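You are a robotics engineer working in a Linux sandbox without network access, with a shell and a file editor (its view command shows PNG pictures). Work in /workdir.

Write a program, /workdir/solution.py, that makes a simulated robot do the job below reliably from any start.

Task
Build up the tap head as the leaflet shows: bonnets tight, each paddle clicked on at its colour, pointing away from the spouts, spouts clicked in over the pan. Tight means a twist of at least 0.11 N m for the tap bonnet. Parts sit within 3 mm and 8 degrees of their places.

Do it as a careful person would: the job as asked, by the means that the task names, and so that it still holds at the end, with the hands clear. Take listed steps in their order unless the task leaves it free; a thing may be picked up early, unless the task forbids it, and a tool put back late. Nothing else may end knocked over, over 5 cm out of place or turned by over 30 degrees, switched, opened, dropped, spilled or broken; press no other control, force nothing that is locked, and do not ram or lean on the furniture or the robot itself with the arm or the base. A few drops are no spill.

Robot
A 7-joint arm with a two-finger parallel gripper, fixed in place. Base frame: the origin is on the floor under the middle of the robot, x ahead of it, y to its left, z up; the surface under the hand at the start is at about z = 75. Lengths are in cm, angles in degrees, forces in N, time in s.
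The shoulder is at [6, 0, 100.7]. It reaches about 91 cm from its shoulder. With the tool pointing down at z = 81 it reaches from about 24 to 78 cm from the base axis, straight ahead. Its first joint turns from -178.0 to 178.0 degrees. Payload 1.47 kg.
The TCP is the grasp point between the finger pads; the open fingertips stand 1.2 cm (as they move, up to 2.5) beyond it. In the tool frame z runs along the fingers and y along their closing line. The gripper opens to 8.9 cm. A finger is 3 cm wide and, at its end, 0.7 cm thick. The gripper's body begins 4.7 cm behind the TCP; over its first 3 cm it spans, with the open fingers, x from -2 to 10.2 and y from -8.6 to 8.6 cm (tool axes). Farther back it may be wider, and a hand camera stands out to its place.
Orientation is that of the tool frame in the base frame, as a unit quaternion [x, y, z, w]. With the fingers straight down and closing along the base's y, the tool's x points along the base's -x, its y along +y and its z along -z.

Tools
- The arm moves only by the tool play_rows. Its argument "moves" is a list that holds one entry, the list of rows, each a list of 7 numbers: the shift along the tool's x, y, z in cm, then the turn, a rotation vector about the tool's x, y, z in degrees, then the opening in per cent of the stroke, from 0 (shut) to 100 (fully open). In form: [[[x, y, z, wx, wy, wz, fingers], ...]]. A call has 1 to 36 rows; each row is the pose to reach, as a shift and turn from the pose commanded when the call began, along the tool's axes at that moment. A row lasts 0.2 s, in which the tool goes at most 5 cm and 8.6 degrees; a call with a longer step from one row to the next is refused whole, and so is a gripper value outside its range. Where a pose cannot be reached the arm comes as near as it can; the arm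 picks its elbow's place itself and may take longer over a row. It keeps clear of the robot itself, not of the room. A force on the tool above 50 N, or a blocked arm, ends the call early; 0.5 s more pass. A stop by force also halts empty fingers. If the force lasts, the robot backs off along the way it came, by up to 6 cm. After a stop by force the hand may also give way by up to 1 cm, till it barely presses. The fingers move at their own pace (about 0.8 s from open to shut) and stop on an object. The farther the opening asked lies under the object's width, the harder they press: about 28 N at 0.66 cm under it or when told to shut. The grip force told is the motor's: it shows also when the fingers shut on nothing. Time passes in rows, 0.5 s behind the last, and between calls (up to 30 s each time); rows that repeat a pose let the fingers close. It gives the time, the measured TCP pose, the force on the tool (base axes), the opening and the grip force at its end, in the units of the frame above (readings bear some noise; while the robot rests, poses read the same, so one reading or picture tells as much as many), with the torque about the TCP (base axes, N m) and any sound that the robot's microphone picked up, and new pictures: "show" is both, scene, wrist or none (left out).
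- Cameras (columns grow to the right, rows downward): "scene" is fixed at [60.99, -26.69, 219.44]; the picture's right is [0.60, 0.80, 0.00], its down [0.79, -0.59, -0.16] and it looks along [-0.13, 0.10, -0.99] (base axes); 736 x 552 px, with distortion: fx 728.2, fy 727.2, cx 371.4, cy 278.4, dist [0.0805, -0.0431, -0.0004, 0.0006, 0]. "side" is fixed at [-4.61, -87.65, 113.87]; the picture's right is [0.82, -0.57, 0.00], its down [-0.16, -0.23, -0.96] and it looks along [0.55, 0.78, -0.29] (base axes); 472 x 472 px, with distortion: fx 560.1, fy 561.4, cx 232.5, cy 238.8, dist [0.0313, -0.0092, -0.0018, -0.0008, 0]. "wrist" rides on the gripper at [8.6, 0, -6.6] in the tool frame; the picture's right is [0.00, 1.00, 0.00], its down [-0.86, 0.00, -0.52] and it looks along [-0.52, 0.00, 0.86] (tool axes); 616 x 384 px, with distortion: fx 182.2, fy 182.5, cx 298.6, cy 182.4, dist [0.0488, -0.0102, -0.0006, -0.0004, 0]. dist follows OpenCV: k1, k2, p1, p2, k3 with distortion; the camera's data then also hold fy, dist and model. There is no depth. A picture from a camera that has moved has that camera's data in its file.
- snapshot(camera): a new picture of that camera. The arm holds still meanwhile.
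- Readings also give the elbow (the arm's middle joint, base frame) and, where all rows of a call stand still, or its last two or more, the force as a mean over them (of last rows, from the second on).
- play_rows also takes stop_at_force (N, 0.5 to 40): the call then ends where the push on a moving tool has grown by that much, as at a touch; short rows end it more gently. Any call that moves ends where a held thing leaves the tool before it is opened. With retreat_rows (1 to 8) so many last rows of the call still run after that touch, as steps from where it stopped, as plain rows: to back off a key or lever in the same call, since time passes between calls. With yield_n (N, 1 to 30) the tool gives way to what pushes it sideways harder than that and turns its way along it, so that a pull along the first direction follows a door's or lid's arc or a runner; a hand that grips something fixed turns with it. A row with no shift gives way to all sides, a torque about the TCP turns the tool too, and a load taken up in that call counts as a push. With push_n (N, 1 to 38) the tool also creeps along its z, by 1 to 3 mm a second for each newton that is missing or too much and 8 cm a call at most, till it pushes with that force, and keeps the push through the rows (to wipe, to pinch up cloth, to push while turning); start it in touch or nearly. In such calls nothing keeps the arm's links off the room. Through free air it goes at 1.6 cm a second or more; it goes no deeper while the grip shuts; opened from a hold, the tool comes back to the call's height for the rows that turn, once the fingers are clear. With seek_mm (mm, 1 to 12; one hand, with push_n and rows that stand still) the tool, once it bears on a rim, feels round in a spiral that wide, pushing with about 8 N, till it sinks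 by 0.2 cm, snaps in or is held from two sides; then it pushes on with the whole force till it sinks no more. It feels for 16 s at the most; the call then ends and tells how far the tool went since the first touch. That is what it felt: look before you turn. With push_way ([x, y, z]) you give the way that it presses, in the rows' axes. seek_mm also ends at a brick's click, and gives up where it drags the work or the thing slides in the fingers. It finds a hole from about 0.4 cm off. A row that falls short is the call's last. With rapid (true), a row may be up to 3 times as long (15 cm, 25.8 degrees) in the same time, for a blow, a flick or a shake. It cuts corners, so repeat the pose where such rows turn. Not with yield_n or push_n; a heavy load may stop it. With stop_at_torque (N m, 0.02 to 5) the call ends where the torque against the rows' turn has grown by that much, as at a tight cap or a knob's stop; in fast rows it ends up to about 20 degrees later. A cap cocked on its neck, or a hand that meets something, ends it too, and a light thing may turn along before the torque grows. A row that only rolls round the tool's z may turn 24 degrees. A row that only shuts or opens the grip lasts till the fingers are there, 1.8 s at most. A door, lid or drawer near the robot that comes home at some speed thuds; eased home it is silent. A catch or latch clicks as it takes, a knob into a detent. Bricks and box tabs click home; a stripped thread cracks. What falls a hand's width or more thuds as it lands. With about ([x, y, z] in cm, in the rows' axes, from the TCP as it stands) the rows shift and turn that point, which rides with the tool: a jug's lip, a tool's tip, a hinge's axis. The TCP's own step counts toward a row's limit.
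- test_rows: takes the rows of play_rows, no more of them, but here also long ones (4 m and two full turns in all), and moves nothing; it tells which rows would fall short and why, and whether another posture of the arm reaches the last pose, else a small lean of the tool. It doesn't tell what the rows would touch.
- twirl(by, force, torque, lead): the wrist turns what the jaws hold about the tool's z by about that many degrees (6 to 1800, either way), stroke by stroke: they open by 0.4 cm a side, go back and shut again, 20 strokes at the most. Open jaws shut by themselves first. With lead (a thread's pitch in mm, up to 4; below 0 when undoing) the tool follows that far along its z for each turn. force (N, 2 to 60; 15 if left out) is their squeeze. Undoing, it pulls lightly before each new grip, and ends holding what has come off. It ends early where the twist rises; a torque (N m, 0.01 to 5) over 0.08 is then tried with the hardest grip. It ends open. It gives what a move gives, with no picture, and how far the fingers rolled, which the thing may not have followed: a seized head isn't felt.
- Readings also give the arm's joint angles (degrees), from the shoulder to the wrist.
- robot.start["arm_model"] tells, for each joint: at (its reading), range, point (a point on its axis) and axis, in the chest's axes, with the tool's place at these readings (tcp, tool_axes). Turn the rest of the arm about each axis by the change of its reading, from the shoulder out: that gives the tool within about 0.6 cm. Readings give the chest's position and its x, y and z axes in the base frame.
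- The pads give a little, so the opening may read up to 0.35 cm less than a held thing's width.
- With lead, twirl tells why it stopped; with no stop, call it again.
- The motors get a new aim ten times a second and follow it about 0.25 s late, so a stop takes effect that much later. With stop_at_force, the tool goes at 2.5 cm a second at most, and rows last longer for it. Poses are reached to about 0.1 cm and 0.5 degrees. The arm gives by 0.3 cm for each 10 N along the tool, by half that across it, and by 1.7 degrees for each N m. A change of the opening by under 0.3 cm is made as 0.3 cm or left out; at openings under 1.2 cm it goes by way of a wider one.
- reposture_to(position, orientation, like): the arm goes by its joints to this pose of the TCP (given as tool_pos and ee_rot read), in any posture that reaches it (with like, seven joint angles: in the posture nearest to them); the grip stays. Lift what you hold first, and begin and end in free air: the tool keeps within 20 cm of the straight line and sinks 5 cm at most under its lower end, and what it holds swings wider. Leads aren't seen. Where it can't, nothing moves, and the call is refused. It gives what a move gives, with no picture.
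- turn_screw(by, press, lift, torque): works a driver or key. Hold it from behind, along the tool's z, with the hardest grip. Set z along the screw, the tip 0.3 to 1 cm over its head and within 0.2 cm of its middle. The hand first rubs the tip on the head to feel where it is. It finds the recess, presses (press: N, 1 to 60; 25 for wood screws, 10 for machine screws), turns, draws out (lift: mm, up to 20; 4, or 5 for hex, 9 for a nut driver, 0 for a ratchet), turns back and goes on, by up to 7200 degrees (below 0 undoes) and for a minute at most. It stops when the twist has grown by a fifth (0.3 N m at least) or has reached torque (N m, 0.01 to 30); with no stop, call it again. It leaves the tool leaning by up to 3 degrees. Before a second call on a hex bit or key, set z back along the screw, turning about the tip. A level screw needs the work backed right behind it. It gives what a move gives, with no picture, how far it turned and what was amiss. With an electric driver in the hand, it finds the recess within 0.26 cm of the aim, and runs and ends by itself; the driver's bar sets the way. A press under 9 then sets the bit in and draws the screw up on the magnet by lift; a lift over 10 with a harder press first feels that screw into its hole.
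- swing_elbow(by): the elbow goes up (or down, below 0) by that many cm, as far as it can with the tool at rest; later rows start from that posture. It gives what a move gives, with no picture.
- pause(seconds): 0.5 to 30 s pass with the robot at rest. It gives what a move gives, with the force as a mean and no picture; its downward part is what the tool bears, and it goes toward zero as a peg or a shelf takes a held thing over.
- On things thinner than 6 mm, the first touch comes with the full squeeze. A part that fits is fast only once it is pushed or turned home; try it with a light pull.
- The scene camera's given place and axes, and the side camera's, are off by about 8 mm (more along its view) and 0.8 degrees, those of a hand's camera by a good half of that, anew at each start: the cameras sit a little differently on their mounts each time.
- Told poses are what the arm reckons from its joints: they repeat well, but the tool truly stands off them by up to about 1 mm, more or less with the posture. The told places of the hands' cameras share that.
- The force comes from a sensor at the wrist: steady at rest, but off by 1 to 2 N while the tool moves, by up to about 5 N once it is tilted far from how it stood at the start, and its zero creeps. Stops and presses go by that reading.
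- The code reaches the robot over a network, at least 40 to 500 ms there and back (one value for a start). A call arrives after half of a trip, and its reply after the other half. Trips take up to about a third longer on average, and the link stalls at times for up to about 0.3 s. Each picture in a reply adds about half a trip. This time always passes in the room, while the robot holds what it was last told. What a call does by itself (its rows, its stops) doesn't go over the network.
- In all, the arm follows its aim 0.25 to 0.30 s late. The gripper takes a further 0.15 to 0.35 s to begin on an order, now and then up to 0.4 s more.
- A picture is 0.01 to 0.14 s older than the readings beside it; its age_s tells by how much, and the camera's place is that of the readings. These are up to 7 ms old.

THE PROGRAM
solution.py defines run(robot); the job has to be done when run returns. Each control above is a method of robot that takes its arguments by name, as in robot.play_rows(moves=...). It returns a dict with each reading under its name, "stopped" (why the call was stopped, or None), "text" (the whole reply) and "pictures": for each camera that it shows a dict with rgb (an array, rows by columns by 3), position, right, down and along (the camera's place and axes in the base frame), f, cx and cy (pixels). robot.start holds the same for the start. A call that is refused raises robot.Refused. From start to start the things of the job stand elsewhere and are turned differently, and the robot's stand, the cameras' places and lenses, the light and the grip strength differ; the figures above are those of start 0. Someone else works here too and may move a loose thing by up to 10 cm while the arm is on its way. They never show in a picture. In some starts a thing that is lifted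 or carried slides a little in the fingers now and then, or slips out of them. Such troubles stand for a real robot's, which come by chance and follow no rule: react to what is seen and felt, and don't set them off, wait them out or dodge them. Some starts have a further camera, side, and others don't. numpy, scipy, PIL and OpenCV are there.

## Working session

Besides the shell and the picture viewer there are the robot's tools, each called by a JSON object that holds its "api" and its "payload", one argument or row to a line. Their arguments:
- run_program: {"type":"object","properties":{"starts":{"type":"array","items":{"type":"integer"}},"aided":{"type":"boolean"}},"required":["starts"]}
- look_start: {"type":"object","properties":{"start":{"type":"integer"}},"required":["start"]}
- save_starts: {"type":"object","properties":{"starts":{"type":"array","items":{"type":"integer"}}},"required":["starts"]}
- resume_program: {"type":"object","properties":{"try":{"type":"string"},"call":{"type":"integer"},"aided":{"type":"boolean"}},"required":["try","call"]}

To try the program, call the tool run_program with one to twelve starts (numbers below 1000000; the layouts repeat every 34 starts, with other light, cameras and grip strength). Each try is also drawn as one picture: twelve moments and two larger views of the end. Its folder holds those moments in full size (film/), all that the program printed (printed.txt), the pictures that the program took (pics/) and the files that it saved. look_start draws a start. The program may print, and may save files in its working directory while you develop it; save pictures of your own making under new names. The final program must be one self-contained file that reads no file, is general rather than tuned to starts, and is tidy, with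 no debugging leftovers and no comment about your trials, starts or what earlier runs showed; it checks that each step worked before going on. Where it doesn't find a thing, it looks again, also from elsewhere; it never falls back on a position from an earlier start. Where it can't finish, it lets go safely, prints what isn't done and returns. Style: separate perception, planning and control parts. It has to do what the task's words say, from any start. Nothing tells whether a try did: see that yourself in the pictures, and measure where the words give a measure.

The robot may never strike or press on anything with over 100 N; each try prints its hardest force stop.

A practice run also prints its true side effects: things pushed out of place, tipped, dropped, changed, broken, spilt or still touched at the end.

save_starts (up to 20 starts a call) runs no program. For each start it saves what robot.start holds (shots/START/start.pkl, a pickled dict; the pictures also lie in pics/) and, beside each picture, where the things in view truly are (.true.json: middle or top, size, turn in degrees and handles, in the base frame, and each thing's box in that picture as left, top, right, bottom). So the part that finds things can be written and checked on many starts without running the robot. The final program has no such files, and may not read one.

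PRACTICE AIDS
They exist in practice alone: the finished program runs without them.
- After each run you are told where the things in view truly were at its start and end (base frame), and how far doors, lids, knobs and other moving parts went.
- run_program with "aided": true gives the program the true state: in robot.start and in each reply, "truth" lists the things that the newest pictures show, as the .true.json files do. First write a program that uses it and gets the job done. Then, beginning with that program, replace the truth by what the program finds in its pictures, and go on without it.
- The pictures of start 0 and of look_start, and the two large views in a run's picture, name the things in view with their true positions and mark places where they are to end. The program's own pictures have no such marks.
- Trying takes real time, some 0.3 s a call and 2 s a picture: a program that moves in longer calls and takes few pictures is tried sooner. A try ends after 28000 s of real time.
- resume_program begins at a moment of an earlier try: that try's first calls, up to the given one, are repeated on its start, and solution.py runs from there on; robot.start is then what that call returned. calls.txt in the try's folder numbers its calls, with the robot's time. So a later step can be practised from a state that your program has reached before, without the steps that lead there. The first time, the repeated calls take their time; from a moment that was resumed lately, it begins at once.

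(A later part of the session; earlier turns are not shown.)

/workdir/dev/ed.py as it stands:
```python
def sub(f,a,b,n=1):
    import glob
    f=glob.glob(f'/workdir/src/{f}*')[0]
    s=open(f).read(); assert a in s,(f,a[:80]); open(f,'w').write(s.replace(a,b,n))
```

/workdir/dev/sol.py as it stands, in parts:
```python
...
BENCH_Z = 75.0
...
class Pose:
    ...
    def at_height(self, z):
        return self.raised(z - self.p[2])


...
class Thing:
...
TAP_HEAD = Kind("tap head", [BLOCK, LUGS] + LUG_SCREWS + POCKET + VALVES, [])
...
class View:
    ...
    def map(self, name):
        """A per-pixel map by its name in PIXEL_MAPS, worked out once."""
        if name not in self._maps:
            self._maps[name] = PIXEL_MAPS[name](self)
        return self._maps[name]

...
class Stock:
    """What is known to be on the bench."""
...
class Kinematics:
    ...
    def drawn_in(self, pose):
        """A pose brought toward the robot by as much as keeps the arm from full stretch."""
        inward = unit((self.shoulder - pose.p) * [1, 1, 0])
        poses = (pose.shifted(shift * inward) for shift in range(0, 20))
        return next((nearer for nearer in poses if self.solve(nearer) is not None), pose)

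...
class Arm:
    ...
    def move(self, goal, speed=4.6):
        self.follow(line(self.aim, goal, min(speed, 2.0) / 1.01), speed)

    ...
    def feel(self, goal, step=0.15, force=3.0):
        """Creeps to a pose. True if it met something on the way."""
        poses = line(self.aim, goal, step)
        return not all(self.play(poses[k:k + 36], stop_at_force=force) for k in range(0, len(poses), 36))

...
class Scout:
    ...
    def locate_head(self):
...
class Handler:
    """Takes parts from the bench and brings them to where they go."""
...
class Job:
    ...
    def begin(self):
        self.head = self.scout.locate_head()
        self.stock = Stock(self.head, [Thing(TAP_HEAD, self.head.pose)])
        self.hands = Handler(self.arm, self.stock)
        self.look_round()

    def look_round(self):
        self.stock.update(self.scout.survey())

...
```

```bash
cd /workdir && cat src/10_view* src/20_taphead* src/27_spring* src/35_check*
```

```text
# =============================================================================
# Perception: pictures
# =============================================================================

@dataclass
class Rig:
    """What is known of the hand camera; refined once the tap head has been seen."""
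    mount: Pose                                  # the told camera frame in the tool frame
    error: Pose = field(default_factory=lambda: Pose(np.zeros(3), np.eye(3)))
    wood: np.ndarray = None                      # chroma of the bench top
    white: np.ndarray = None                     # chroma of the tap head's deck


def told_camera(picture):
    u, _, vt = np.linalg.svd(np.array([picture["right"], picture["down"], picture["along"]]).T)
    return Pose(np.array(picture["position"], float), u @ vt)


def told_tool(reading):
    return Pose(np.array(reading["tool_pos"], float), Rotation.from_quat(reading["ee_rot"]).as_matrix())


def chroma(rgb):
    """Log ratios red/green and blue/green, which shade and exposure leave alone."""
    log = np.log(np.asarray(rgb, np.float32) + 6.0)
    return np.stack([log[..., 0] - log[..., 1], log[..., 2] - log[..., 1]], -1)


def ramp(value, zero, one):
    return np.clip((value - zero) / (one - zero), 0.0, 1.0).astype(np.float32)


def lookup(image, pixels, outside=0.0):
    """Bilinear samples of an image at an array of (column, row) positions."""
    flat = np.asarray(pixels, np.float32).reshape(-1, 2)
    count = len(flat)
    grid = np.resize(flat, (count // 1024 + 1, np.clip(count, 1, 1024), 2))
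    values = cv2.remap(image, grid, None, cv2.INTER_LINEAR,
                       borderMode=cv2.BORDER_CONSTANT, borderValue=(outside,) * 4)
    values = values.reshape((-1,) + image.shape[2:])[:count]
    return values.reshape(pixels.shape[:-1] + image.shape[2:])


def plane_grid(pose, half_x, half_y, step):
    """Points on the x-y plane of a pose; the first index runs along its x."""
    xs, ys = (np.arange(-round(h / step), round(h / step) + 1) * step for h in (half_x, half_y))
    x, y = np.meshgrid(xs, ys, indexing="ij")
    return pose.at(np.stack([x, y, np.zeros_like(x)], -1))


class View:
    """One picture of the hand camera with its geometry."""

    def __init__(self, picture, opening, rig):
        self.picture = picture["rgb"]
        self.told = told_camera(picture)
        self.opening, self.rig = opening, rig
        self.focal = np.array([picture["f"], picture.get("fy", picture["f"])], float)
        self.centre = np.array([picture["cx"], picture["cy"]], float)
        self.dist = np.array(picture.get("dist", np.zeros(5)), float)
        self._maps = {}

    @property
    def rgb(self):
        return self.map("rgb")

    @property
    def camera(self):
        return self.told @ self.rig.error

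    @property
    def tool(self):
        return self.told @ self.rig.mount.inverse()

    def project(self, points, camera=None):
        q = (camera or self.camera).local(points)
        depth = np.maximum(q[..., 2], 0.1)
        x, y = q[..., 0] / depth, q[..., 1] / depth
        r2 = np.minimum(x * x + y * y, 4.0)
        k1, k2, p1, p2, k3 = self.dist
        gain = 1 + r2 * (k1 + r2 * (k2 + r2 * k3))
        bent = np.stack([x * gain + 2 * p1 * x * y + p2 * (r2 + 2 * x * x),
                         y * gain + p1 * (r2 + 2 * y * y) + 2 * p2 * x * y], -1)
        return np.where(q[..., 2:] > 0.1, np.clip(bent, -20, 20) * self.focal + self.centre, -4000.0)

    def on_level(self, pixels, z):
        """Where the rays through some pixels meet the level z."""
        bent = (np.asarray(pixels, float).reshape(-1, 1, 2) - self.centre) / self.focal
        straight = cv2.undistortPointsIter(bent, np.eye(3), self.dist, None, None, (3, 30, 1e-6))
        rays = np.c_[straight.reshape(-1, 2), np.ones(len(bent))] @ self.camera.R.T
        return self.camera.p + rays * ((z - self.camera.p[2]) / np.minimum(rays[:, 2:], -1e-3))

    def sample(self, image, points, outside=0.0):
        return lookup(image, self.project(points), outside)

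    def paint(self, solids, grow=0):
        """Mask of the pixels that some convex solids cover."""
        mask = np.zeros(self.rgb.shape[:2], np.uint8)
        for solid in solids:
            pixels = self.project(solid)
            pixels = pixels[pixels[:, 0] > -3999]
            if len(pixels) > 2:
                hull = cv2.convexHull(np.round(pixels * 16).astype(np.int32))
                cv2.fillConvexPoly(mask, hull, 1, shift=4)
        return cv2.dilate(mask, np.ones((2 * grow + 1,) * 2, np.uint8))

    def map(self, name):
        """A per-pixel map by its name in PIXEL_MAPS, worked out once."""
        if name not in self._maps:
            self._maps[name] = PIXEL_MAPS[name](self)
        return self._maps[name]

    def forget(self):
        self._maps.clear()


def open_map(view):
    """1 where the hand itself does not block the picture."""
    body = box((-2.0, 3.9), (-5.5, 5.5), (-4.7, -7.0))
    solids = [view.tool.at(s) for s in finger_solids(view.opening) + [body]]
    return 1.0 - view.paint(solids, 1 if view.rig.wood is not None else 10).astype(np.float32)


def chroma_map(view):
    return chroma(cv2.GaussianBlur(view.rgb, (0, 0), 0.6))


def tint_map(view):
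    """Chroma as (u, v): anything grey is near (0, 0), the bench's wood near (1, 0)."""
    dx, dy = view.rig.wood - view.rig.white
    return ((chroma_map(view) - view.rig.white) @ np.array([[dx, -dy], [dy, dx]]) / (dx * dx + dy * dy)).astype(np.float32)


def solid_map(view):
    """1 where something other than the bench's wood shows."""
    u, v = np.moveaxis(tint_map(view), -1, 0)
    other = np.maximum.reduce([ramp(u, 0.7, 0.35), ramp(np.abs(v), 0.18, 0.45), ramp(u, 1.45, 1.9)])
    light = view.map("light")
    around = cv2.medianBlur(light.astype(np.uint8), 31).astype(np.float32) + 5
    other = np.maximum(other, ramp(light / around, 0.55, 0.35))
    return cv2.morphologyEx(other, cv2.MORPH_CLOSE, np.ones((3, 3), np.uint8))


def shine_map(view):
    """High on thin streaks, light or dark, such as chrome shows."""
    light = view.map("light")
    streaks = np.abs(light - cv2.medianBlur(light.astype(np.uint8), 15)) / view.map("level")
    return cv2.GaussianBlur(np.minimum(streaks, 0.5), (0, 0), 1.5)


PIXEL_MAPS = {
    "rgb": lambda view: np.asarray(view.picture, np.float32)[..., :3],
    "open": open_map,
    "chroma": chroma_map,
    "light": lambda view: view.rgb.mean(-1),
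    "level": lambda view: float(np.percentile(view.map("light"), 70)),
    "tint": tint_map,
    "solid": solid_map,
    "shine": shine_map,
    "dark": lambda view: ramp(cv2.GaussianBlur(view.map("light"), (0, 0), 2.0) / view.map("level"), 0.7, 0.55),
}
# =============================================================================
# Perception: the tap head, which also serves to calibrate the hand camera
# =============================================================================

@dataclass
class Head:
    pose: Pose
    colours: tuple                               # colour of each valve, in the order of VALVE_YS

    def spot(self, x, y, z):
        return self.pose @ Pose.flat(x, y, z)


def mark_strength(rgb, colour):
    """How strongly pixels show a mark's colour; linear, so that edges stay in place."""
    red, green, blue = np.moveaxis(rgb, -1, 0)
    return {"red": red - green, "yellow": (red + green) / 2 - blue, "blue": blue - red}[colour]


def mark_candidates(view):
    """For each colour, the places on the deck's level of small blobs amid something pale."""
    points = plane_grid(Pose.flat(*view.camera.p[:2], BENCH_Z + DECK_Z), 48, 48, 0.25)
    rgb = view.sample(view.rgb, points)
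    around = chroma(cv2.medianBlur(rgb.astype(np.uint8), 15))
    red, blue = np.moveaxis(chroma(cv2.blur(rgb, (3, 3))) - around, -1, 0)
    pale = (np.abs(around[..., 0] - around[..., 1]) < 0.45) & (view.sample(view.map("open"), points) > 0.99)
    found = []
    for mask in ((red > 0.3) & (blue > -0.3), (blue < -0.35) & (red < 0.35), blue - red > 0.3):
        count, labels, stats, _ = cv2.connectedComponentsWithStats((mask & pale).astype(np.uint8))
        found.append([points[labels == k].mean(0) for k in range(1, count) if 9 < stats[k, cv2.CC_STAT_AREA] < 80])
    return found


def shows_sockets(view, pose):
    """Whether a plain deck with three dark spout sockets lies at a pose."""
    deck = view.sample(view.map("light"), pose.at([[x, y, DECK_Z] for x in (-0.5, 1) for y in (-4.25, 4.25)]))
    holes = [view.sample(view.map("light"), plane_grid(pose @ Pose.flat(SOCKET_X, y, DECK_Z), 0.6, 0.6, 0.2)).min()
             for y in VALVE_YS]
    return deck.min() > 0.6 * deck.max() and max(holes) < 0.7 * np.median(deck)


def find_head(view, shoulder):
    """The tap head from its three colour marks in a row, or None."""
    found = mark_candidates(view)
    best, best_misfit = None, 0.9
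    for index in np.ndindex(*(len(places) for places in found)):
        marks = np.array([places[i] for places, i in zip(found, index)])
        middle = marks.mean(0)
        along = np.linalg.svd(marks - middle)[2][0]
        if np.cross(middle - shoulder, along)[2] < 0:
            along = -along
        order = np.argsort(-(marks @ along))
        misfit = np.linalg.norm(marks[order] - middle - np.outer(VALVE_YS, along), axis=1).max()
        if misfit < best_misfit:
            pose = Pose.flat(*middle, heading(along) - 90) @ Pose.flat(-MARK_X, -MARK_DY, -DECK_Z)
            if shows_sockets(view, pose):
                best, best_misfit = Head(pose, tuple(COLOURS[i] for i in order)), misfit
    return best


def blob_centre(view, spot, strength, area, search):
    """Pixel of the middle of a flat patch of known area near a spot, or None if it isn't whole."""
    step = 0.06
    points = plane_grid(spot, search, search, step)
    pixels = view.project(points)
    value = strength(lookup(view.rgb, pixels))
    value = value - np.median(value)
    peak = np.percentile(value, 100 * (1 - 0.4 * area / (2 * search) ** 2))
    if peak < 12:
        return None
    count, labels, stats, _ = cv2.connectedComponentsWithStats((value > peak / 2).astype(np.uint8))
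    label = 1 + np.argmin(np.abs(stats[1:count, cv2.CC_STAT_AREA] * step ** 2 - area))
    sides = stats[label, 2:4] * step
    if abs(stats[label, cv2.CC_STAT_AREA] * step ** 2 / area - 1) > 0.3 or sides.max() > 1.3 * sides.min():
        return None
    near = cv2.dilate((labels == label).astype(np.uint8), np.ones((7, 7), np.uint8))
    if (lookup(view.map("open"), pixels)[near > 0] < 0.99).any():
        return None
    weight = ramp(value / peak, 0.25, 0.75) * near
    return view.project((points * weight[..., None]).sum((0, 1)) / weight.sum())


def head_features(view, head, search=1.4):
    """(point in the head's frame, pixel) of each colour mark and spout socket that shows whole."""
    wanted = []
    for y, colour in zip(VALVE_YS, head.colours):
        wanted.append(((MARK_X, y + MARK_DY, DECK_Z), lambda rgb, c=colour: mark_strength(rgb, c),
                       MARK_SIDE ** 2, search))
        wanted.append(((SOCKET_X, y, DECK_Z), lambda rgb: -rgb.mean(-1),
                       np.pi * SOCKET_RADIUS ** 2, search - 0.3))
    seen = [(np.array(point), blob_centre(view, head.spot(*point), *how)) for point, *how in wanted]
    return [(point, pixel) for point, pixel in seen if pixel is not None]


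def calibrate(views, head, rig):
    """Fits the camera's mounting error and the head's pose together. Gives the misfit in pixels."""
    def unpack(v):
        return Pose(v[:3], turn(v[3:6])), Pose.flat(*v[6:])

    prior = np.array([0.6, 0.6, 0.8, 0.8, 0.8, 0.8])
    values = np.r_[rig.error.p, turn_vector(rig.error.R), head.pose.p, head.pose.yaw]
    misfit = np.inf
    for search in (2.4, 1.4, 1.4):
        seen = [(view, *map(np.array, zip(*found))) for view in views
                if (found := head_features(view, head, search))]
        if sum(len(points) for _, points, _ in seen) < 2 * len(views):
            return np.inf

        def residuals(v):
            error, pose = unpack(v)
            off = [(view.project(pose.at(points), view.told @ error) - pixels).ravel()
                   for view, points, pixels in seen]
            return np.concatenate(off + [0.3 * v[:6] / prior, [0.3 * (v[8] - BENCH_Z) / 0.15]])

        result = least_squares(residuals, values, loss="soft_l1", f_scale=0.4)
        values, misfit = result.x, float(np.median(np.abs(result.fun)))
        rig.error, head.pose = unpack(values)
    return misfit


def learn_colours(views, head, rig):
    """Takes the chroma of the deck and of the bench from pictures of the head."""
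    deck = head.pose.at([[x, y, DECK_Z] for x in (-1, 0, 1) for y in (-12, -4.25, 4.25, 12)])
    bench = plane_grid(head.spot(-8, 0, 0), 18, 35, 1.0).reshape(-1, 3)
    whites, others = [], []
    for view in views:
        for points, samples in ((deck, whites), (bench, others)):
            samples.append(view.sample(view.map("chroma"), points)[view.sample(view.map("open"), points) > 0.99])
        view.forget()
    rig.white = np.median(np.vstack(whites), 0)
    others = np.vstack(others)
    rig.wood = np.median(others[(others - rig.white) @ [1.0, -1.0] > 0.35], 0)


# =============================================================================
# Perception: springs, seen closely from above
# =============================================================================

COIL_STEP = 0.05                                 # cell size of the flattened picture
COIL_PITCH = 0.25
HELIX_ANGLE = -3.6


def offset(image, shift):
    """The flattened picture as it is at some shift (cm) from each cell."""
    warp = np.c_[np.eye(2), -np.asarray(shift)[1::-1] / COIL_STEP]
    return cv2.warpAffine(image, warp, image.shape[::-1], borderMode=cv2.BORDER_REPLICATE)


def ring_scores(light):
    """How much each cell looks like the middle of a bright coil round a darker hole."""
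    smooth = cv2.GaussianBlur(light, (0, 0), 0.8)
    sides = []
    for direction in ring(1.0, 0, 20):
        hole, coil, outside = (offset(smooth, direction * radius) for radius in (0.40, 0.61, 0.82))
        sides.append(0.6 * np.tanh((coil - hole) / 0.2) + 0.4 * np.tanh(np.abs(coil - outside) / 0.2))
    return np.sort(sides, 0)[:13].mean(0)


def stripe_scores(light):
    """How strongly the turns of a lying spring show round each cell, and the heading across them."""
    detail = cv2.GaussianBlur(light, (0, 0), 0.7) - cv2.GaussianBlur(light, (0, 0), 2.0)
    x, y = np.indices(light.shape) * COIL_STEP
    scores, directions = [], ring(1.0, 0, 48)[:24]
    for along in directions:
        phase = (2 * np.pi / COIL_PITCH * (x * along[0] + y * along[1])).astype(np.float32)
        across = np.cross(UP, along)
        waves = [cv2.GaussianBlur(detail * f(phase), (0, 0), 2.2) for f in (np.cos, np.sin)]
        waves = [sum(offset(wave, across * side) for side in (-0.3, -0.1, 0.1, 0.3)) / 4 for wave in waves]
        turns = [np.hypot(*(offset(wave, along * step) for wave in waves)) for step in np.arange(-0.5, 0.6, 0.25)]
        scores.append(1 / np.mean(1 / (np.array(turns) + 1e-3), 0))
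    scores = np.array(scores)
    weights = np.maximum(scores - 0.6 * scores.max(0), 0)
    doubled = np.tensordot((directions @ [1, 1j, 0]) ** 2, weights, 1)
    return scores.max(0) / 0.04, np.angle(doubled, deg=True) / 2


def springs_in(view, area, half_x, half_y, floor_at):
    """The springs, standing or lying, that a close view shows on a patch round a pose; the clearest first."""
    points = plane_grid(area.raised(1.4), half_x + 1, half_y + 1, COIL_STEP)
    light = np.log(view.sample(view.map("light"), points) + 0.15 * view.map("level"))
    shown = cv2.erode(view.sample(view.map("open"), points), disc(15), borderValue=0) > 0.99
    rings, (stripes, headings) = ring_scores(light), stripe_scores(light)
    found = []
    for scores, least in ((stripes, 0.9), (rings, 0.58 - 0.35 * (1 - steepness(view, area.p))), (stripes, 0.6)):
        peaks = (scores == cv2.dilate(scores, disc(25))) & (scores > least) & shown
        for cell in sorted(map(tuple, np.argwhere(peaks)), key=lambda cell: -scores[cell]):
            near = np.linalg.norm(points - points[cell], axis=-1) < (0.15 if scores is rings else 0.5)
            weights = near * np.maximum(scores - 0.8 * scores[cell], 0)
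            seen = np.tensordot(weights, points, 2) / weights.sum()
            floor = floor_at(seen)
            top = view.on_level(view.project(seen), floor + (1.4 if scores is rings else 1.25))[0]
            pose = Pose.flat(*top[:2], floor)
            if scores is stripes:
                pose = SPRING.laid(1, Pose.flat(*pose.p, area.yaw + headings[cell] + HELIX_ANGLE + 90))
            spring = Thing(SPRING, pose, support=float(scores[cell]))
            if all(np.linalg.norm(spring.middle - other.middle) > 1.25 for other in found):
                found.append(spring)
    return found



# =============================================================================
# Perception: whether a part is at its place on the head
# =============================================================================

def rim(half_x, half_y, z):
    """Points along the four sides of a rectangle, as many on each."""
    along = np.linspace(-0.8, 0.8, 12)
    return np.array([point for t in along for side in (-1, 1)
                     for point in ([side * half_x, t * half_y, z], [t * half_x, side * half_y, z])])


SLOTS = [(side, k * 1.16) for side in (-1, 1) for k in range(-9, 10) if k]
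SHADING = {                                      # points that are lighter than their partners when seen from above
    PAN: (rim(2.62, 11.82, 2.0), rim(2.42, 11.6, 2.0)),
    GRILLE: (np.array([[side * x, y + dy, 1.8] for side, y in SLOTS for x, dy in ((2.0, 0), (1.6, 0.45), (1.6, -0.45))]),
             np.array([[side * x, y + dy, 1.8] for side, y in SLOTS for x, dy in ((1.7, 0), (1.6, 0.13), (1.6, -0.13))])),
}


def match_shading(thing, view, reach):
    """The pan or the grille at the pose, within some reach, at which its shading shows best."""
    light = np.log(view.map("light") + 0.1 * view.map("level"))

    def score(pose):
        lighter, darker = (view.sample(light, pose.at(points)) for points in SHADING[thing.kind])
        return float(np.tanh((lighter - darker) / 0.3).mean())

    pose = thing.pose
    for size in (reach, reach / 4):
        steps = np.linspace(-size, size, 7)
        pose = max((pose @ Pose.flat(x, y, 0, 3 * yaw) for x, y, yaw in product(steps, steps, steps[::3])), key=score)
    return replace(thing, pose=pose, support=score(pose))


def stem_stands(plunger, view):
    """Whether a view from above shows the light tip of a plunger's stem over the middle of its valve."""
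    light = cv2.GaussianBlur(view.map("light"), (0, 0), 1.0) / view.map("level")
    tips = plane_grid(plunger.pose.raised(4.6), 0.3, 0.3, 0.05).reshape(-1, 1, 3)
    tip, around = (view.sample(light, tips + ring(radius, 0, 12)) for radius in (0.12, 0.42))
    return (tip.mean(1) - np.median(around, 1)).max() > 0.72


def plunger_under(spring):
    return Thing(PLUNGER, spring.pose.raised(PLUNGER_Z - SPRING_Z))


def fitted_part(part, view):
    """The part as a view from above shows it at or close by its place, or None."""
    def light(radius):
        return np.median(view.sample(view.map("light"), part.pose.at(ring(radius, 0.3))))

    if part.kind in (PLUNGER, SPRING):
        plunger = part if part.kind is PLUNGER else plunger_under(part)
        cup = plunger.pose.at(np.vstack([ring(radius, 1.0) for radius in (0.5, 0.6, 0.7)]))
        cup_shows = (view.sample(view.map("tint"), cup)[:, 1] > 0.25).mean() > 0.52
        return part if stem_stands(plunger, view) and cup_shows == (part.kind is PLUNGER) else None
    if part.kind is BONNET:
        return part if light(0.78) > 0.75 * light(1.05) and hollow_clue(part, [view]) > -0.1 else None
    if part.kind in SHADING:
        seen = match_shading(part, view, 0.55)
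    else:
        seen = replace(part)
        seen.pose, seen.support = fit_outline(part.kind, part.pose, [view], [(np.zeros(3), 20 * UP)])
    print("  fitted", part.name, round(seen.support, 2), part.pose.local(seen.pose.p).round(2), round(wrap(seen.pose.yaw - part.pose.yaw), 1))  # DEV
    near = np.abs(part.pose.local(seen.pose.p)).max() < 0.53
    return seen if near and seen.support > {PAN: 0.72, GRILLE: 0.4, PADDLE: 0.5, SPOUT: 0.27}[part.kind] else None
```

```bash
cd /workdir && cat > /tmp/e.py <<'E'
from ed import sub
sub('80','''        before = thing.pose
        support = self.stock.refit''','''        before = thing.pose  # DEV
        support = self.stock.refit''')
sub('80','''                touched = self.arm.feel(self.arm.aim.at_height(seat.p[2] - beyond))''','''                self.arm.feel(self.arm.aim.at_height(seat.p[2] - beyond))''')
sub('80','''print("  down", touched, round''','''print("  down", round''')
sub('80','''    def begin(self):
        self.head = self.scout.locate_head()
        self.stock = Stock(self.head, [Thing(TAP_HEAD, self.head.pose)])
        self.hands = Handler(self.arm, self.stock)
        self.look_round()
''','''    def begin(self):
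        """Finds the tap head and all that lies round it. True if it has."""
        for _ in range(3):
            try:
                self.head = self.scout.locate_head()
                self.stock = Stock(self.head, [Thing(TAP_HEAD, self.head.pose)])
                self.hands = Handler(self.arm, self.stock)
                self.look_round()
                return True
            except Exception as trouble:
                print(f"While looking round: {trouble}")
                with suppress(Trouble):
                    self.arm.move(self.arm.kinematics.drawn_in(self.arm.aim.at_height(BENCH_Z + 32)))
        return False
''')
sub('80','''        try:
            self.begin()
        except Trouble as trouble:
            return print(f"Nothing is done: {trouble}.")
''','''        if not self.begin():
            return print("Not done: all steps, as the tap head and its parts were not found.")
''')
E
dev/py /tmp/e.py
cat > dev/build.py <<'E'
import glob,sys,re
parts=[open(f).read().strip('\n') for f in sorted(glob.glob('/workdir/src/*.py'))]
s='\n\n\n'.join(parts)+'\n'
open('/workdir/dev/sol.py','w').write(s)
if 'lib' not in sys.argv:
    if 'final' in sys.argv:
        s=''.join(l for l in s.splitlines(True) if not l.rstrip().endswith('# DEV'))
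    for a in sys.argv[1:]:
        if a.endswith('.py'): s+='\n'+open(a).read()
    if 'final' not in sys.argv: s+=open('/workdir/dev/shim.py').read()
    open('/workdir/solution.py','w').write(s)
E
python dev/build.py final; cat > dev/lint.py <<'E'
import ast,re,collections
s=open('/workdir/solution.py').read(); t=ast.parse(s)
words=collections.Counter(re.findall(r'[A-Za-z_]\w*',s))
for n in ast.walk(t):
    names=[]
    if isinstance(n,(ast.FunctionDef,ast.ClassDef)): names=[n.name]
    elif isinstance(n,(ast.Import,ast.ImportFrom)): names=[a.asname or a.name for a in n.names]
    elif isinstance(n,ast.Name) and isinstance(n.ctx,ast.Store): names=[n.id]
    elif isinstance(n,ast.Attribute) and isinstance(n.ctx,ast.Store): names=[n.attr]
    for x in names:
        if words[x]<2 and x not in('run','_') and not x.startswith('__'): print('unused',x,n.lineno)
    if isinstance(n,ast.FunctionDef):
        st={m.id for m in ast.walk(n) if isinstance(m,ast.Name) and isinstance(m.ctx,ast.Store)}|{a.arg for a in n.args.args}
        ld={m.id for m in ast.walk(n) if isinstance(m,ast.Name) and isinstance(m.ctx,ast.Load)}
        for x in st-ld-{'_','self'}: print('unused local',x,n.name)
print('lines',s.count('\n'),'longest',max(map(len,s.splitlines())),'over120',sum(len(l)>120 for l in s.splitlines()),'DEV' in s,'\n\n\n\n' in s, re.findall(r'print\(.*',s))
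E
python dev/lint.py
```

```text
lines 2713 longest 130 over120 29 False False ['print(f"While looking round: {trouble}")', 'print(f"While {what}: {trouble}")', 'print("Not done: all steps, as the tap head and its parts were not found.")', 'print("Not done: " + "; ".join(what for what, _ in left) + "." if left else "The tap head is built up.")']
```

{"api": "run_program", "payload": {
  "starts": [230,231,232,233,234,235,236,237]
}}

```text
start 230: the program ran to its end; ended at 1409 s after 604 calls; force stops 0; side effects: none; picture: runs/037_start230/film.png
truly, at the start (base frame, cm): drip pan middle [41.2, 16.8, 76.0], turned -88.0 degrees; drip grille middle [40.1, -9.6, 76.6], turned -95.0 degrees; tap plunger middle [69.4, 19.9, 77.3], turned 172.0 degrees; tap spring middle [73.4, -0.3, 75.7], turned -112.0 degrees; tap plunger middle [51.0, 34.2, 77.3], turned -134.0 degrees; tap spring middle [68.3, 34.9, 75.7], turned -159.0 degrees; tap plunger middle [40.9, 35.3, 77.3], turned -96.0 degrees; tap spring middle [65.4, 18.0, 75.7], turned 116.0 degrees; tap bonnet middle [55.8, 35.5, 75.9], turned 146.0 degrees; red tap paddle middle [52.1, -32.0, 76.0], turned -172.0 degrees; spout middle [53.7, -20.8, 79.3], turned -9.0 degrees; tap bonnet middle [62.8, 37.1, 75.9], turned -136.0 degrees; yellow tap paddle middle [64.9, -34.2, 76.0], turned -168.0 degrees; spout middle [59.6, -21.7, 79.3], turned -9.0 degrees; tap bonnet middle [73.8, 10.9, 75.9], turned 53.0 degrees; blue tap paddle middle [71.0, -30.5, 76.0], turned 18.0 degrees
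truly, at the end (base frame, cm): drip pan middle [55.3, 1.1, 76.6], turned -90.0 degrees; drip grille middle [55.3, 1.0, 77.6], turned -90.0 degrees; tap plunger middle [65.5, -7.5, 81.9], turned 154.0 degrees; tap plunger middle [65.5, 1.0, 81.9], turned -174.0 degrees; tap spring middle [65.6, 9.6, 81.6], turned -166.0 degrees; tap plunger middle [65.6, 9.6, 81.9], turned -131.0 degrees; tap bonnet middle [65.5, 9.5, 81.9], turned 129.0 degrees; red tap paddle middle [67.3, 9.5, 83.8], turned -91.0 degrees; spout middle [58.7, 1.0, 81.6], turned -90.0 degrees; tap bonnet middle [65.5, 1.0, 81.9], turned 176.0 degrees; yellow tap paddle middle [67.3, 1.0, 83.8], turned -90.0 degrees; spout middle [58.7, -7.5, 81.6], turned -90.0 degrees; tap bonnet middle [65.5, -7.5, 81.9], turned -18.0 degrees; blue tap paddle middle [67.4, -7.5, 83.8], turned -90.0 degrees; spout middle [58.6, 9.5, 81.6], turned -90.0 degrees; spout holder middle [59.9, -18.7, 75.9], turned -99.0 degrees
While fitting the pan: the arm was stopped: stopped in row 4: the held thing left the tool; the commanded pose is now the measured one
While fitting the grille: the grille is not where it was
While fitting the spring of the red valve: no free way for the arm
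The tap head is built up.

start 231: the program ran to its end; ended at 1342 s after 679 calls; force stops 0; side effects: none; picture: runs/037_start231/film.png
truly, at the start (base frame, cm): drip pan middle [32.2, 19.5, 76.0], turned -90.0 degrees; drip grille middle [32.4, -11.7, 76.6], turned -73.0 degrees; tap plunger middle [40.4, 18.9, 77.3], turned 47.0 degrees; tap spring middle [26.8, 31.8, 75.7], turned 92.0 degrees; tap plunger middle [29.6, 38.9, 77.3], turned 40.0 degrees; tap spring middle [45.4, 10.0, 76.3], turned 108.0 degrees; tap plunger middle [42.7, 23.0, 77.3], turned 76.0 degrees; tap spring middle [67.6, 35.1, 75.7], turned -35.0 degrees; tap bonnet middle [42.1, 39.5, 75.9], turned -164.0 degrees; red tap paddle middle [43.9, -27.3, 76.0], turned 53.0 degrees; spout middle [42.8, -19.1, 79.3], turned 4.0 degrees; tap bonnet middle [54.9, 38.9, 75.9], turned -159.0 degrees; yellow tap paddle middle [54.2, -36.3, 76.0], turned -175.0 degrees; spout middle [48.8, -18.7, 79.3], turned 4.0 degrees; tap bonnet middle [69.1, 42.8, 75.9], turned 30.0 degrees; blue tap paddle middle [62.9, -32.5, 76.0], turned -110.0 degrees
truly, at the end (base frame, cm): drip pan middle [45.3, 6.0, 76.6], turned -89.0 degrees; drip grille middle [45.3, 6.0, 77.6], turned -89.0 degrees; tap plunger middle [55.5, 6.0, 81.9], turned 77.0 degrees; tap spring middle [55.5, 6.0, 81.5], turned 44.0 degrees; tap plunger middle [55.4, -2.5, 81.9], turned -13.0 degrees; tap spring middle [55.5, 14.5, 81.5], turned 131.0 degrees; tap plunger middle [55.5, 14.6, 81.9], turned 75.0 degrees; tap bonnet middle [55.5, 14.5, 81.9], turned -167.0 degrees; red tap paddle middle [57.3, 14.5, 83.8], turned -90.0 degrees; spout middle [42.8, -19.1, 79.3], turned 4.0 degrees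; tap bonnet middle [55.5, 6.0, 81.9], turned 159.0 degrees; yellow tap paddle middle [60.3, -15.8, 76.0], turned -73.0 degrees; spout middle [48.8, -18.7, 79.3], turned 4.0 degrees; tap bonnet middle [55.5, -2.5, 81.9], turned -2.0 degrees; blue tap paddle middle [62.9, -32.5, 76.0], turned -110.0 degrees; spout middle [54.8, -18.2, 79.3], turned 4.0 degrees
While fitting the yellow paddle: the arm was stopped: stopped in row 8: the held thing left the tool; the commanded pose is now the measured one
While fitting the yellow paddle: the yellow paddle cannot be got at
While fitting the yellow paddle: the yellow paddle cannot be got at
While fitting the yellow paddle: the yellow paddle cannot be got at
While fitting the yellow paddle: the yellow paddle cannot be got at
While fitting the yellow paddle: the yellow paddle cannot be got at
While fitting the yellow paddle: the yellow paddle cannot be got at
While fitting the yellow paddle: the yellow paddle cannot be got at
While fitting the yellow paddle: the yellow paddle cannot be got at
While fitting the yellow paddle: the yellow paddle cannot be got at
Not done: fitting the yellow paddle; clicking the yellow paddle on; fitting the blue paddle; clicking the blue paddle on; fitting the spout of the red valve; clicking the spout of the red valve in; fitting the spout of the yellow valve; clicking the spout of the yellow valve in; fitting the spout of the blue valve; clicking the spout of the blue valve in.

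start 232: the program ran to its end; ended at 669 s after 450 calls; force stops 0; side effects: none; picture: runs/037_start232/film.png
truly, at the start (base frame, cm): drip pan middle [39.4, 29.1, 76.0], turned -85.0 degrees; drip grille middle [37.3, 0.3, 76.6], turned -105.0 degrees; tap plunger middle [64.9, 56.2, 77.3], turned 137.0 degrees; tap spring middle [53.5, 30.5, 75.7], turned 1.0 degrees; tap plunger middle [67.6, 40.9, 77.3], turned -154.0 degrees; tap spring middle [54.0, 50.0, 75.7], turned -172.0 degrees; tap plunger middle [66.7, 14.5, 77.3], turned 145.0 degrees; tap spring middle [69.2, 24.8, 75.7], turned 89.0 degrees; tap bonnet middle [45.2, 47.4, 75.9], turned 68.0 degrees; red tap paddle middle [40.9, -18.7, 76.0], turned -72.0 degrees; spout middle [51.5, -11.5, 79.3], turned -18.0 degrees; tap bonnet middle [62.2, 43.2, 75.9], turned 107.0 degrees; yellow tap paddle middle [51.6, -28.1, 76.0], turned -68.0 degrees; spout middle [57.3, -13.3, 79.3], turned -18.0 degrees; tap bonnet middle [57.9, 60.3, 75.9], turned 49.0 degrees; blue tap paddle middle [70.2, -21.5, 76.0], turned -94.0 degrees
truly, at the end (base frame, cm): drip pan middle [50.2, 16.1, 76.6], turned -90.0 degrees; drip grille middle [50.2, 16.0, 77.6], turned -90.0 degrees; tap plunger middle [60.5, 24.6, 81.9], turned 95.0 degrees; tap spring middle [53.5, 30.5, 75.7], turned 1.0 degrees; tap plunger middle [60.5, 16.1, 81.9], turned -163.0 degrees; tap spring middle [60.5, 16.1, 81.5], turned 153.0 degrees; tap plunger middle [60.5, 7.6, 81.9], turned 146.0 degrees; tap spring middle [60.5, 24.6, 81.5], turned 64.0 degrees; tap bonnet middle [45.2, 47.4, 75.9], turned 68.0 degrees; red tap paddle middle [40.9, -18.7, 76.0], turned -72.0 degrees; spout middle [51.5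, -11.5, 79.3], turned -18.0 degrees; tap bonnet middle [62.2, 43.2, 75.9], turned 107.0 degrees; yellow tap paddle middle [51.6, -28.1, 76.0], turned -68.0 degrees; spout middle [57.3, -13.3, 79.3], turned -18.0 degrees; tap bonnet middle [57.9, 60.3, 75.9], turned 49.0 degrees; blue tap paddle middle [70.2, -21.5, 76.0], turned -94.0 degrees
While fitting the spring of the blue valve: the spring is not where it was
While fitting the spring of the blue valve: the spring is not where it was
While fitting the spring of the blue valve: the spring is not where it was
While fitting the spring of the blue valve: the spring is not where it was
While fitting the spring of the blue valve: the spring is not where it was
While fitting the spring of the blue valve: the spring is not where it was
While fitting the spring of the blue valve: the spring is not where it was
While fitting the spring of the blue valve: the spring is not where it was
While fitting the spring of the blue valve: the spring is not where it was
While fitting the spring of the blue valve: the spring cannot be got at
Not done: fitting the spring of the blue valve; fitting the bonnet of the red valve; tightening the bonnet of the red valve; fitting the bonnet of the yellow valve; tightening the bonnet of the yellow valve; fitting the bonnet of the blue valve; tightening the bonnet of the blue valve; fitting the red paddle; clicking the red paddle on; fitting the yellow paddle; clicking the yellow paddle on; fitting the blue paddle; clicking the blue paddle on; fitting the spout of the red valve; clicking the spout of the red valve in; fitting the spout of the yellow valve; clicking the spout of the yellow valve in; fitting the spout of the blue valve; clicking the spout of the blue valve in.

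start 233: the program ran to its end; ended at 1251 s after 529 calls; force stops 0; side effects: none; picture: runs/037_start233/film.png
truly, at the start (base frame, cm): drip pan middle [32.2, 19.5, 76.0], turned -90.0 degrees; drip grille middle [35.6, -7.4, 76.6], turned 113.0 degrees; tap plunger middle [61.7, 17.4, 77.3], turned 145.0 degrees; tap spring middle [37.8, 29.9, 75.7], turned 27.0 degrees; tap plunger middle [38.8, 12.9, 77.3], turned 141.0 degrees; tap spring middle [33.5, 38.8, 75.7], turned -171.0 degrees; tap plunger middle [60.4, 37.1, 77.3], turned 54.0 degrees; tap spring middle [30.8, 47.2, 75.7], turned 35.0 degrees; tap bonnet middle [47.7, 36.5, 75.9], turned -158.0 degrees; red tap paddle middle [32.3, -24.2, 76.0], turned -139.0 degrees; spout middle [51.9, -19.3, 79.3], turned 6.0 degrees; tap bonnet middle [41.4, 39.4, 75.9], turned -105.0 degrees; yellow tap paddle middle [54.2, -30.7, 76.0], turned 61.0 degrees; spout middle [57.9, -18.6, 79.3], turned 6.0 degrees; tap bonnet middle [61.6, 26.1, 75.9], turned -166.0 degrees; blue tap paddle middle [38.8, -35.8, 76.0], turned -47.0 degrees
truly, at the end (base frame, cm): drip pan middle [45.2, 6.1, 76.6], turned -90.0 degrees; drip grille middle [45.2, 5.9, 77.6], turned 90.0 degrees; tap plunger middle [55.5, -2.5, 81.9], turned 80.0 degrees; tap spring middle [55.6, 6.1, 81.6], turned 23.0 degrees; tap plunger middle [55.5, 14.5, 81.9], turned 136.0 degrees; tap spring middle [55.5, -2.6, 81.6], turned 123.0 degrees; tap plunger middle [55.6, 6.0, 81.9], turned 21.0 degrees; tap spring middle [55.5, 14.6, 81.5], turned -11.0 degrees; tap bonnet middle [55.5, 14.5, 81.9], turned -178.0 degrees; red tap paddle middle [57.3, 14.5, 83.8], turned -90.0 degrees; spout middle [48.6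, 6.0, 81.6], turned -89.0 degrees; tap bonnet middle [55.5, 6.0, 81.9], turned -146.0 degrees; yellow tap paddle middle [57.3, 6.0, 83.8], turned -91.0 degrees; spout middle [48.7, -2.5, 81.6], turned -90.0 degrees; tap bonnet middle [55.5, -2.5, 81.9], turned 13.0 degrees; blue tap paddle middle [57.3, -2.3, 83.8], turned -86.0 degrees
While fitting the grille: the arm was stopped: stopped in row 1: the held thing left the tool; the commanded pose is now the measured one
The tap head is built up.

start 234: the program ran to its end; ended at 2540 s after 1026 calls; force stops 0; side effects: none; picture: runs/037_start234/film.png
truly, at the start (base frame, cm): drip pan middle [41.3, 18.7, 76.0], turned -99.0 degrees; drip grille middle [41.8, -28.8, 76.6], turned 93.0 degrees; tap plunger middle [74.8, 4.1, 77.3], turned -138.0 degrees; tap spring middle [74.1, 9.5, 75.7], turned 20.0 degrees; tap plunger middle [48.6, 12.8, 77.3], turned -166.0 degrees; tap spring middle [49.2, -3.0, 75.7], turned 97.0 degrees; tap plunger middle [68.0, 32.6, 77.3], turned 47.0 degrees; tap spring middle [38.3, 40.3, 75.7], turned -143.0 degrees; tap bonnet middle [43.3, 37.9, 75.9], turned 147.0 degrees; red tap paddle middle [50.3, -31.2, 76.0], turned -34.0 degrees; spout middle [55.3, -17.8, 79.3], turned 13.0 degrees; tap bonnet middle [50.1, 46.6, 75.9], turned 169.0 degrees; yellow tap paddle middle [59.2, -26.1, 76.0], turned -99.0 degrees; spout middle [61.2, -16.5, 79.3], turned 13.0 degrees; tap bonnet middle [64.3, 38.7, 75.9], turned 21.0 degrees; blue tap paddle middle [72.1, -32.4, 76.0], turned 45.0 degrees
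truly, at the end (base frame, cm): drip pan middle [55.3, 6.1, 76.6], turned -90.0 degrees; drip grille middle [55.3, 6.1, 77.6], turned 90.0 degrees; tap plunger middle [65.6, -2.4, 81.9], turned -38.0 degrees; tap spring middle [65.6, -2.4, 81.6], turned -72.0 degrees; tap plunger middle [65.5, 14.6, 81.9], turned -176.0 degrees; tap spring middle [65.5, 14.6, 81.6], turned 109.0 degrees; tap plunger middle [65.5, 6.1, 81.9], turned 21.0 degrees; tap spring middle [65.6, 6.1, 81.6], turned -162.0 degrees; tap bonnet middle [65.5, 6.0, 81.9], turned 108.0 degrees; red tap paddle middle [67.3, 14.5, 83.8], turned -92.0 degrees; spout middle [54.1, -20.1, 75.7], turned -177.0 degrees; tap bonnet middle [65.5, 14.5, 81.9], turned 105.0 degrees; yellow tap paddle middle [67.3, 6.1, 83.8], turned -88.0 degrees; spout middle [58.6, 6.0, 81.6], turned -90.0 degrees; tap bonnet middle [65.5, -2.5, 81.9], turned -14.0 degrees; blue tap paddle middle [67.4, -2.5, 83.8], turned -90.0 degrees
While fitting the plunger of the red valve: the arm was stopped: stopped in row 10: the held thing left the tool; the commanded pose is now the measured one
While fitting the spout of the red valve: the spout does not go in
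While fitting the spout of the red valve: the arm was stopped: stopped in row 10: the held thing left the tool; the commanded pose is now the measured one
While fitting the spout of the red valve: the spout was not gripped well
While fitting the spout of the yellow valve: the spout is not where it was
While fitting the spout of the blue valve: no spout is in sight
While fitting the spout of the blue valve: no spout is in sight
While fitting the spout of the blue valve: no spout is in sight
While fitting the spout of the blue valve: no spout is in sight
While fitting the spout of the blue valve: no spout is in sight
While fitting the spout of the blue valve: no spout is in sight
While fitting the spout of the blue valve: no spout is in sight
While fitting the spout of the blue valve: no spout is in sight
While fitting the spout of the blue valve: no spout is in sight
While fitting the spout of the blue valve: no spout is in sight
Not done: fitting the spout of the blue valve; clicking the spout of the blue valve in.

start 235: the program ran to its end; ended at 1198 s after 472 calls; force stops 0; side effects: none; picture: runs/037_start235/film.png
truly, at the start (base frame, cm): drip pan middle [27.2, 24.5, 76.0], turned -90.0 degrees; drip grille middle [25.5, -2.3, 76.6], turned -97.0 degrees; tap plunger middle [39.6, 44.0, 77.3], turned 88.0 degrees; tap spring middle [21.1, 28.4, 75.7], turned 108.0 degrees; tap plunger middle [58.1, 29.6, 77.3], turned 175.0 degrees; tap spring middle [55.4, 19.7, 75.7], turned 51.0 degrees; tap plunger middle [36.9, 27.8, 77.3], turned 56.0 degrees; tap spring middle [33.3, 22.2, 75.7], turned -118.0 degrees; tap bonnet middle [33.1, 43.8, 75.9], turned 178.0 degrees; red tap paddle middle [32.5, -32.5, 76.0], turned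 -40.0 degrees; spout middle [35.4, -13.1, 79.3], turned 7.0 degrees; tap bonnet middle [40.9, 51.2, 75.9], turned -179.0 degrees; yellow tap paddle middle [34.7, -22.7, 76.0], turned 110.0 degrees; spout middle [41.3, -12.4, 79.3], turned 7.0 degrees; tap bonnet middle [65.4, 33.3, 75.9], turned -119.0 degrees; blue tap paddle middle [49.9, -27.5, 76.0], turned -72.0 degrees
truly, at the end (base frame, cm): drip pan middle [40.3, 10.9, 76.6], turned -90.0 degrees; drip grille middle [40.2, 10.9, 77.6], turned -89.0 degrees; tap plunger middle [50.6, 11.0, 81.9], turned 51.0 degrees; tap spring middle [50.6, 2.6, 81.6], turned 42.0 degrees; tap plunger middle [50.5, 19.5, 81.9], turned 173.0 degrees; tap spring middle [50.6, 11.0, 81.6], turned 57.0 degrees; tap plunger middle [50.6, 2.5, 81.9], turned 16.0 degrees; tap spring middle [50.5, 19.6, 81.5], turned -133.0 degrees; tap bonnet middle [50.5, 11.0, 81.9], turned 127.0 degrees; red tap paddle middle [52.3, 19.5, 83.8], turned -90.0 degrees; spout middle [43.6, 19.5, 81.6], turned -90.0 degrees; tap bonnet middle [50.5, 19.5, 81.9], turned 131.0 degrees; yellow tap paddle middle [52.3, 11.1, 83.8], turned -89.0 degrees; spout middle [43.7, 2.6, 81.6], turned -91.0 degrees; tap bonnet middle [50.5, 2.5, 81.9], turned -139.0 degrees; blue tap paddle middle [52.3, 2.6, 83.8], turned -88.0 degrees
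The tap head is built up.

start 236: the program ran to its end; ended at 1220 s after 537 calls; force stops 0; side effects: none; picture: runs/037_start236/film.png
truly, at the start (base frame, cm): drip pan middle [42.6, 25.2, 76.0], turned -97.0 degrees; drip grille middle [42.6, -0.8, 76.6], turned -99.0 degrees; tap plunger middle [68.0, 38.5, 77.3], turned -150.0 degrees; tap spring middle [69.6, 30.6, 75.7], turned 71.0 degrees; tap plunger middle [69.0, 54.4, 77.3], turned 10.0 degrees; tap spring middle [69.3, 25.0, 75.7], turned 103.0 degrees; tap plunger middle [63.4, 27.6, 77.3], turned -99.0 degrees; tap spring middle [78.9, 42.7, 75.7], turned -20.0 degrees; tap bonnet middle [50.9, 39.9, 75.9], turned 103.0 degrees; red tap paddle middle [49.9, -23.7, 76.0], turned -172.0 degrees; spout middle [50.9, -9.9, 79.3], turned -30.0 degrees; tap bonnet middle [67.3, 46.8, 75.9], turned 178.0 degrees; yellow tap paddle middle [72.2, -18.0, 76.0], turned 103.0 degrees; spout middle [56.1, -12.9, 79.3], turned -30.0 degrees; tap bonnet middle [62.8, 38.9, 75.9], turned -8.0 degrees; blue tap paddle middle [68.5, -29.9, 76.0], turned -76.0 degrees
truly, at the end (base frame, cm): drip pan middle [55.4, 11.1, 76.6], turned -90.0 degrees; drip grille middle [55.3, 11.1, 77.6], turned -90.0 degrees; tap plunger middle [65.4, 19.6, 81.9], turned -153.0 degrees; tap spring middle [65.4, 19.5, 81.6], turned -110.0 degrees; tap plunger middle [65.5, 2.6, 81.9], turned -58.0 degrees; tap spring middle [65.4, 2.6, 81.5], turned 144.0 degrees; tap plunger middle [65.5, 11.0, 81.9], turned -157.0 degrees; tap spring middle [65.4, 11.1, 81.5], turned 2.0 degrees; tap bonnet middle [65.5, 11.0, 81.9], turned 75.0 degrees; red tap paddle middle [67.3, 19.5, 83.8], turned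 -91.0 degrees; spout middle [58.6, 19.5, 81.6], turned -89.0 degrees; tap bonnet middle [65.5, 19.5, 81.9], turned 160.0 degrees; yellow tap paddle middle [67.3, 11.0, 83.8], turned -90.0 degrees; spout middle [58.7, 2.5, 81.6], turned -90.0 degrees; tap bonnet middle [65.5, 2.5, 81.9], turned -39.0 degrees; blue tap paddle middle [67.3, 2.5, 83.8], turned -90.0 degrees
While fitting the spring of the yellow valve: no free way for the arm
While fitting the spring of the blue valve: the spring is not where it was
The tap head is built up.

start 237: the program ran to its end; ended at 1168 s after 476 calls; force stops 0; side effects: none; picture: runs/037_start237/film.png
truly, at the start (base frame, cm): drip pan middle [33.2, 9.4, 76.0], turned -88.0 degrees; drip grille middle [33.3, -16.7, 76.6], turned -70.0 degrees; tap plunger middle [61.4, 18.6, 77.3], turned -8.0 degrees; tap spring middle [57.0, 24.8, 75.7], turned 159.0 degrees; tap plunger middle [52.9, 28.3, 77.3], turned 41.0 degrees; tap spring middle [57.4, 11.8, 75.7], turned 90.0 degrees; tap plunger middle [41.9, 34.2, 77.3], turned -171.0 degrees; tap spring middle [62.5, 23.6, 75.7], turned -63.0 degrees; tap bonnet middle [40.3, 26.0, 75.9], turned 89.0 degrees; red tap paddle middle [35.3, -34.2, 76.0], turned 79.0 degrees; spout middle [45.0, -28.7, 79.3], turned 5.0 degrees; tap bonnet middle [46.7, 26.7, 75.9], turned -105.0 degrees; yellow tap paddle middle [51.8, -46.1, 76.0], turned 147.0 degrees; spout middle [50.9, -28.1, 79.3], turned 5.0 degrees; tap bonnet middle [49.8, 36.2, 75.9], turned 96.0 degrees; blue tap paddle middle [65.4, -31.6, 76.0], turned 87.0 degrees
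truly, at the end (base frame, cm): drip pan middle [45.2, -3.9, 76.6], turned 90.0 degrees; drip grille middle [45.3, -3.9, 77.6], turned -90.0 degrees; tap plunger middle [55.4, -4.0, 81.9], turned -33.0 degrees; tap spring middle [55.6, -12.5, 81.6], turned 117.0 degrees; tap plunger middle [55.4, 4.5, 81.9], turned 15.0 degrees; tap spring middle [55.4, -4.0, 81.5], turned -10.0 degrees; tap plunger middle [55.6, -12.5, 81.9], turned 121.0 degrees; tap spring middle [55.4, 4.5, 81.5], turned -74.0 degrees; tap bonnet middle [55.5, -12.5, 81.9], turned 40.0 degrees; red tap paddle middle [57.3, 4.6, 83.8], turned -89.0 degrees; spout middle [48.7, -4.0, 81.6], turned -90.0 degrees; tap bonnet middle [55.5, -4.0, 81.9], turned -145.0 degrees; yellow tap paddle middle [57.4, -4.0, 83.8], turned -91.0 degrees; spout middle [48.7, -12.5, 81.6], turned -90.0 degrees; tap bonnet middle [55.5, 4.5, 81.9], turned 41.0 degrees; blue tap paddle middle [57.4, -12.5, 83.8], turned -89.0 degrees
The tap head is built up.
```

View /workdir/runs/037_start231/film.png

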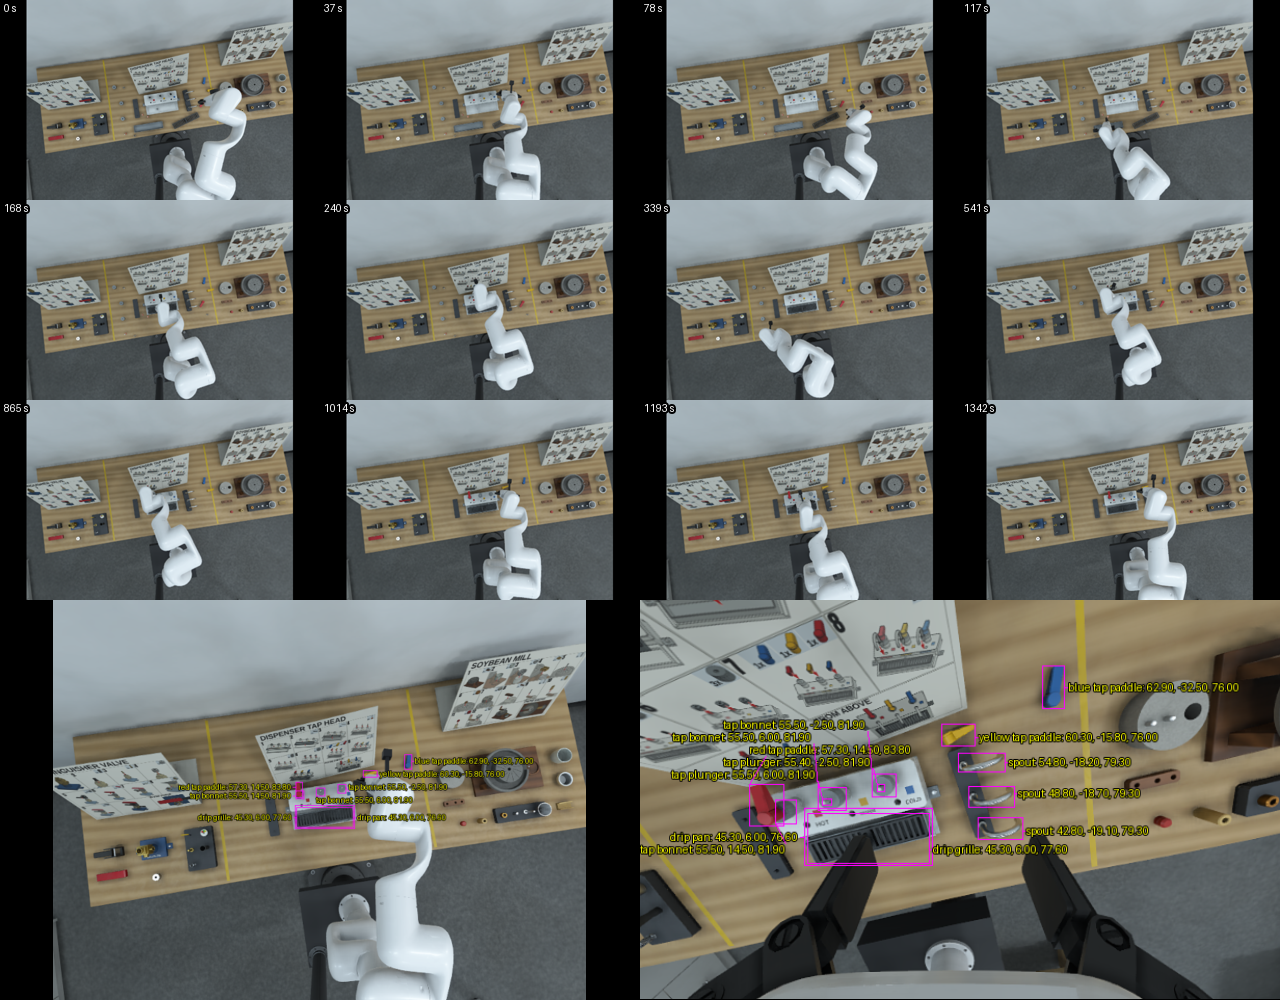

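```bash
cd /workdir
ls runs/037_start231 runs/037_start231/pics | head -20; ls runs/037_start231/pics | wc -l; head -c 1200 runs/037_start231/pics/$(ls runs/037_start231/pics | grep json | tail -1); python dev/build.py
```

```text
runs/037_start231:
calls.txt
film
film.png
pics
printed.txt
solution.py

runs/037_start231/pics:
000_scene.json
000_scene.png
000_side.json
000_side.png
000_wrist.json
000_wrist.png
001_wrist.json
001_wrist.png
005_wrist.json
005_wrist.png
007_wrist.json
468
{"position": [59.88, -14.47, 96.12], "right": [-0.2531, -0.9675, -0.0006], "down": [-0.9282, 0.2427, 0.2818], "along": [-0.2724, 0.0719, -0.9595], "f": 182.2, "cx": 298.6, "cy": 182.4, "fy": 182.5, "dist": [0.0488, -0.0102, -0.0006, -0.0004, 0], "model": "radial", "age_s": 0.027}
```

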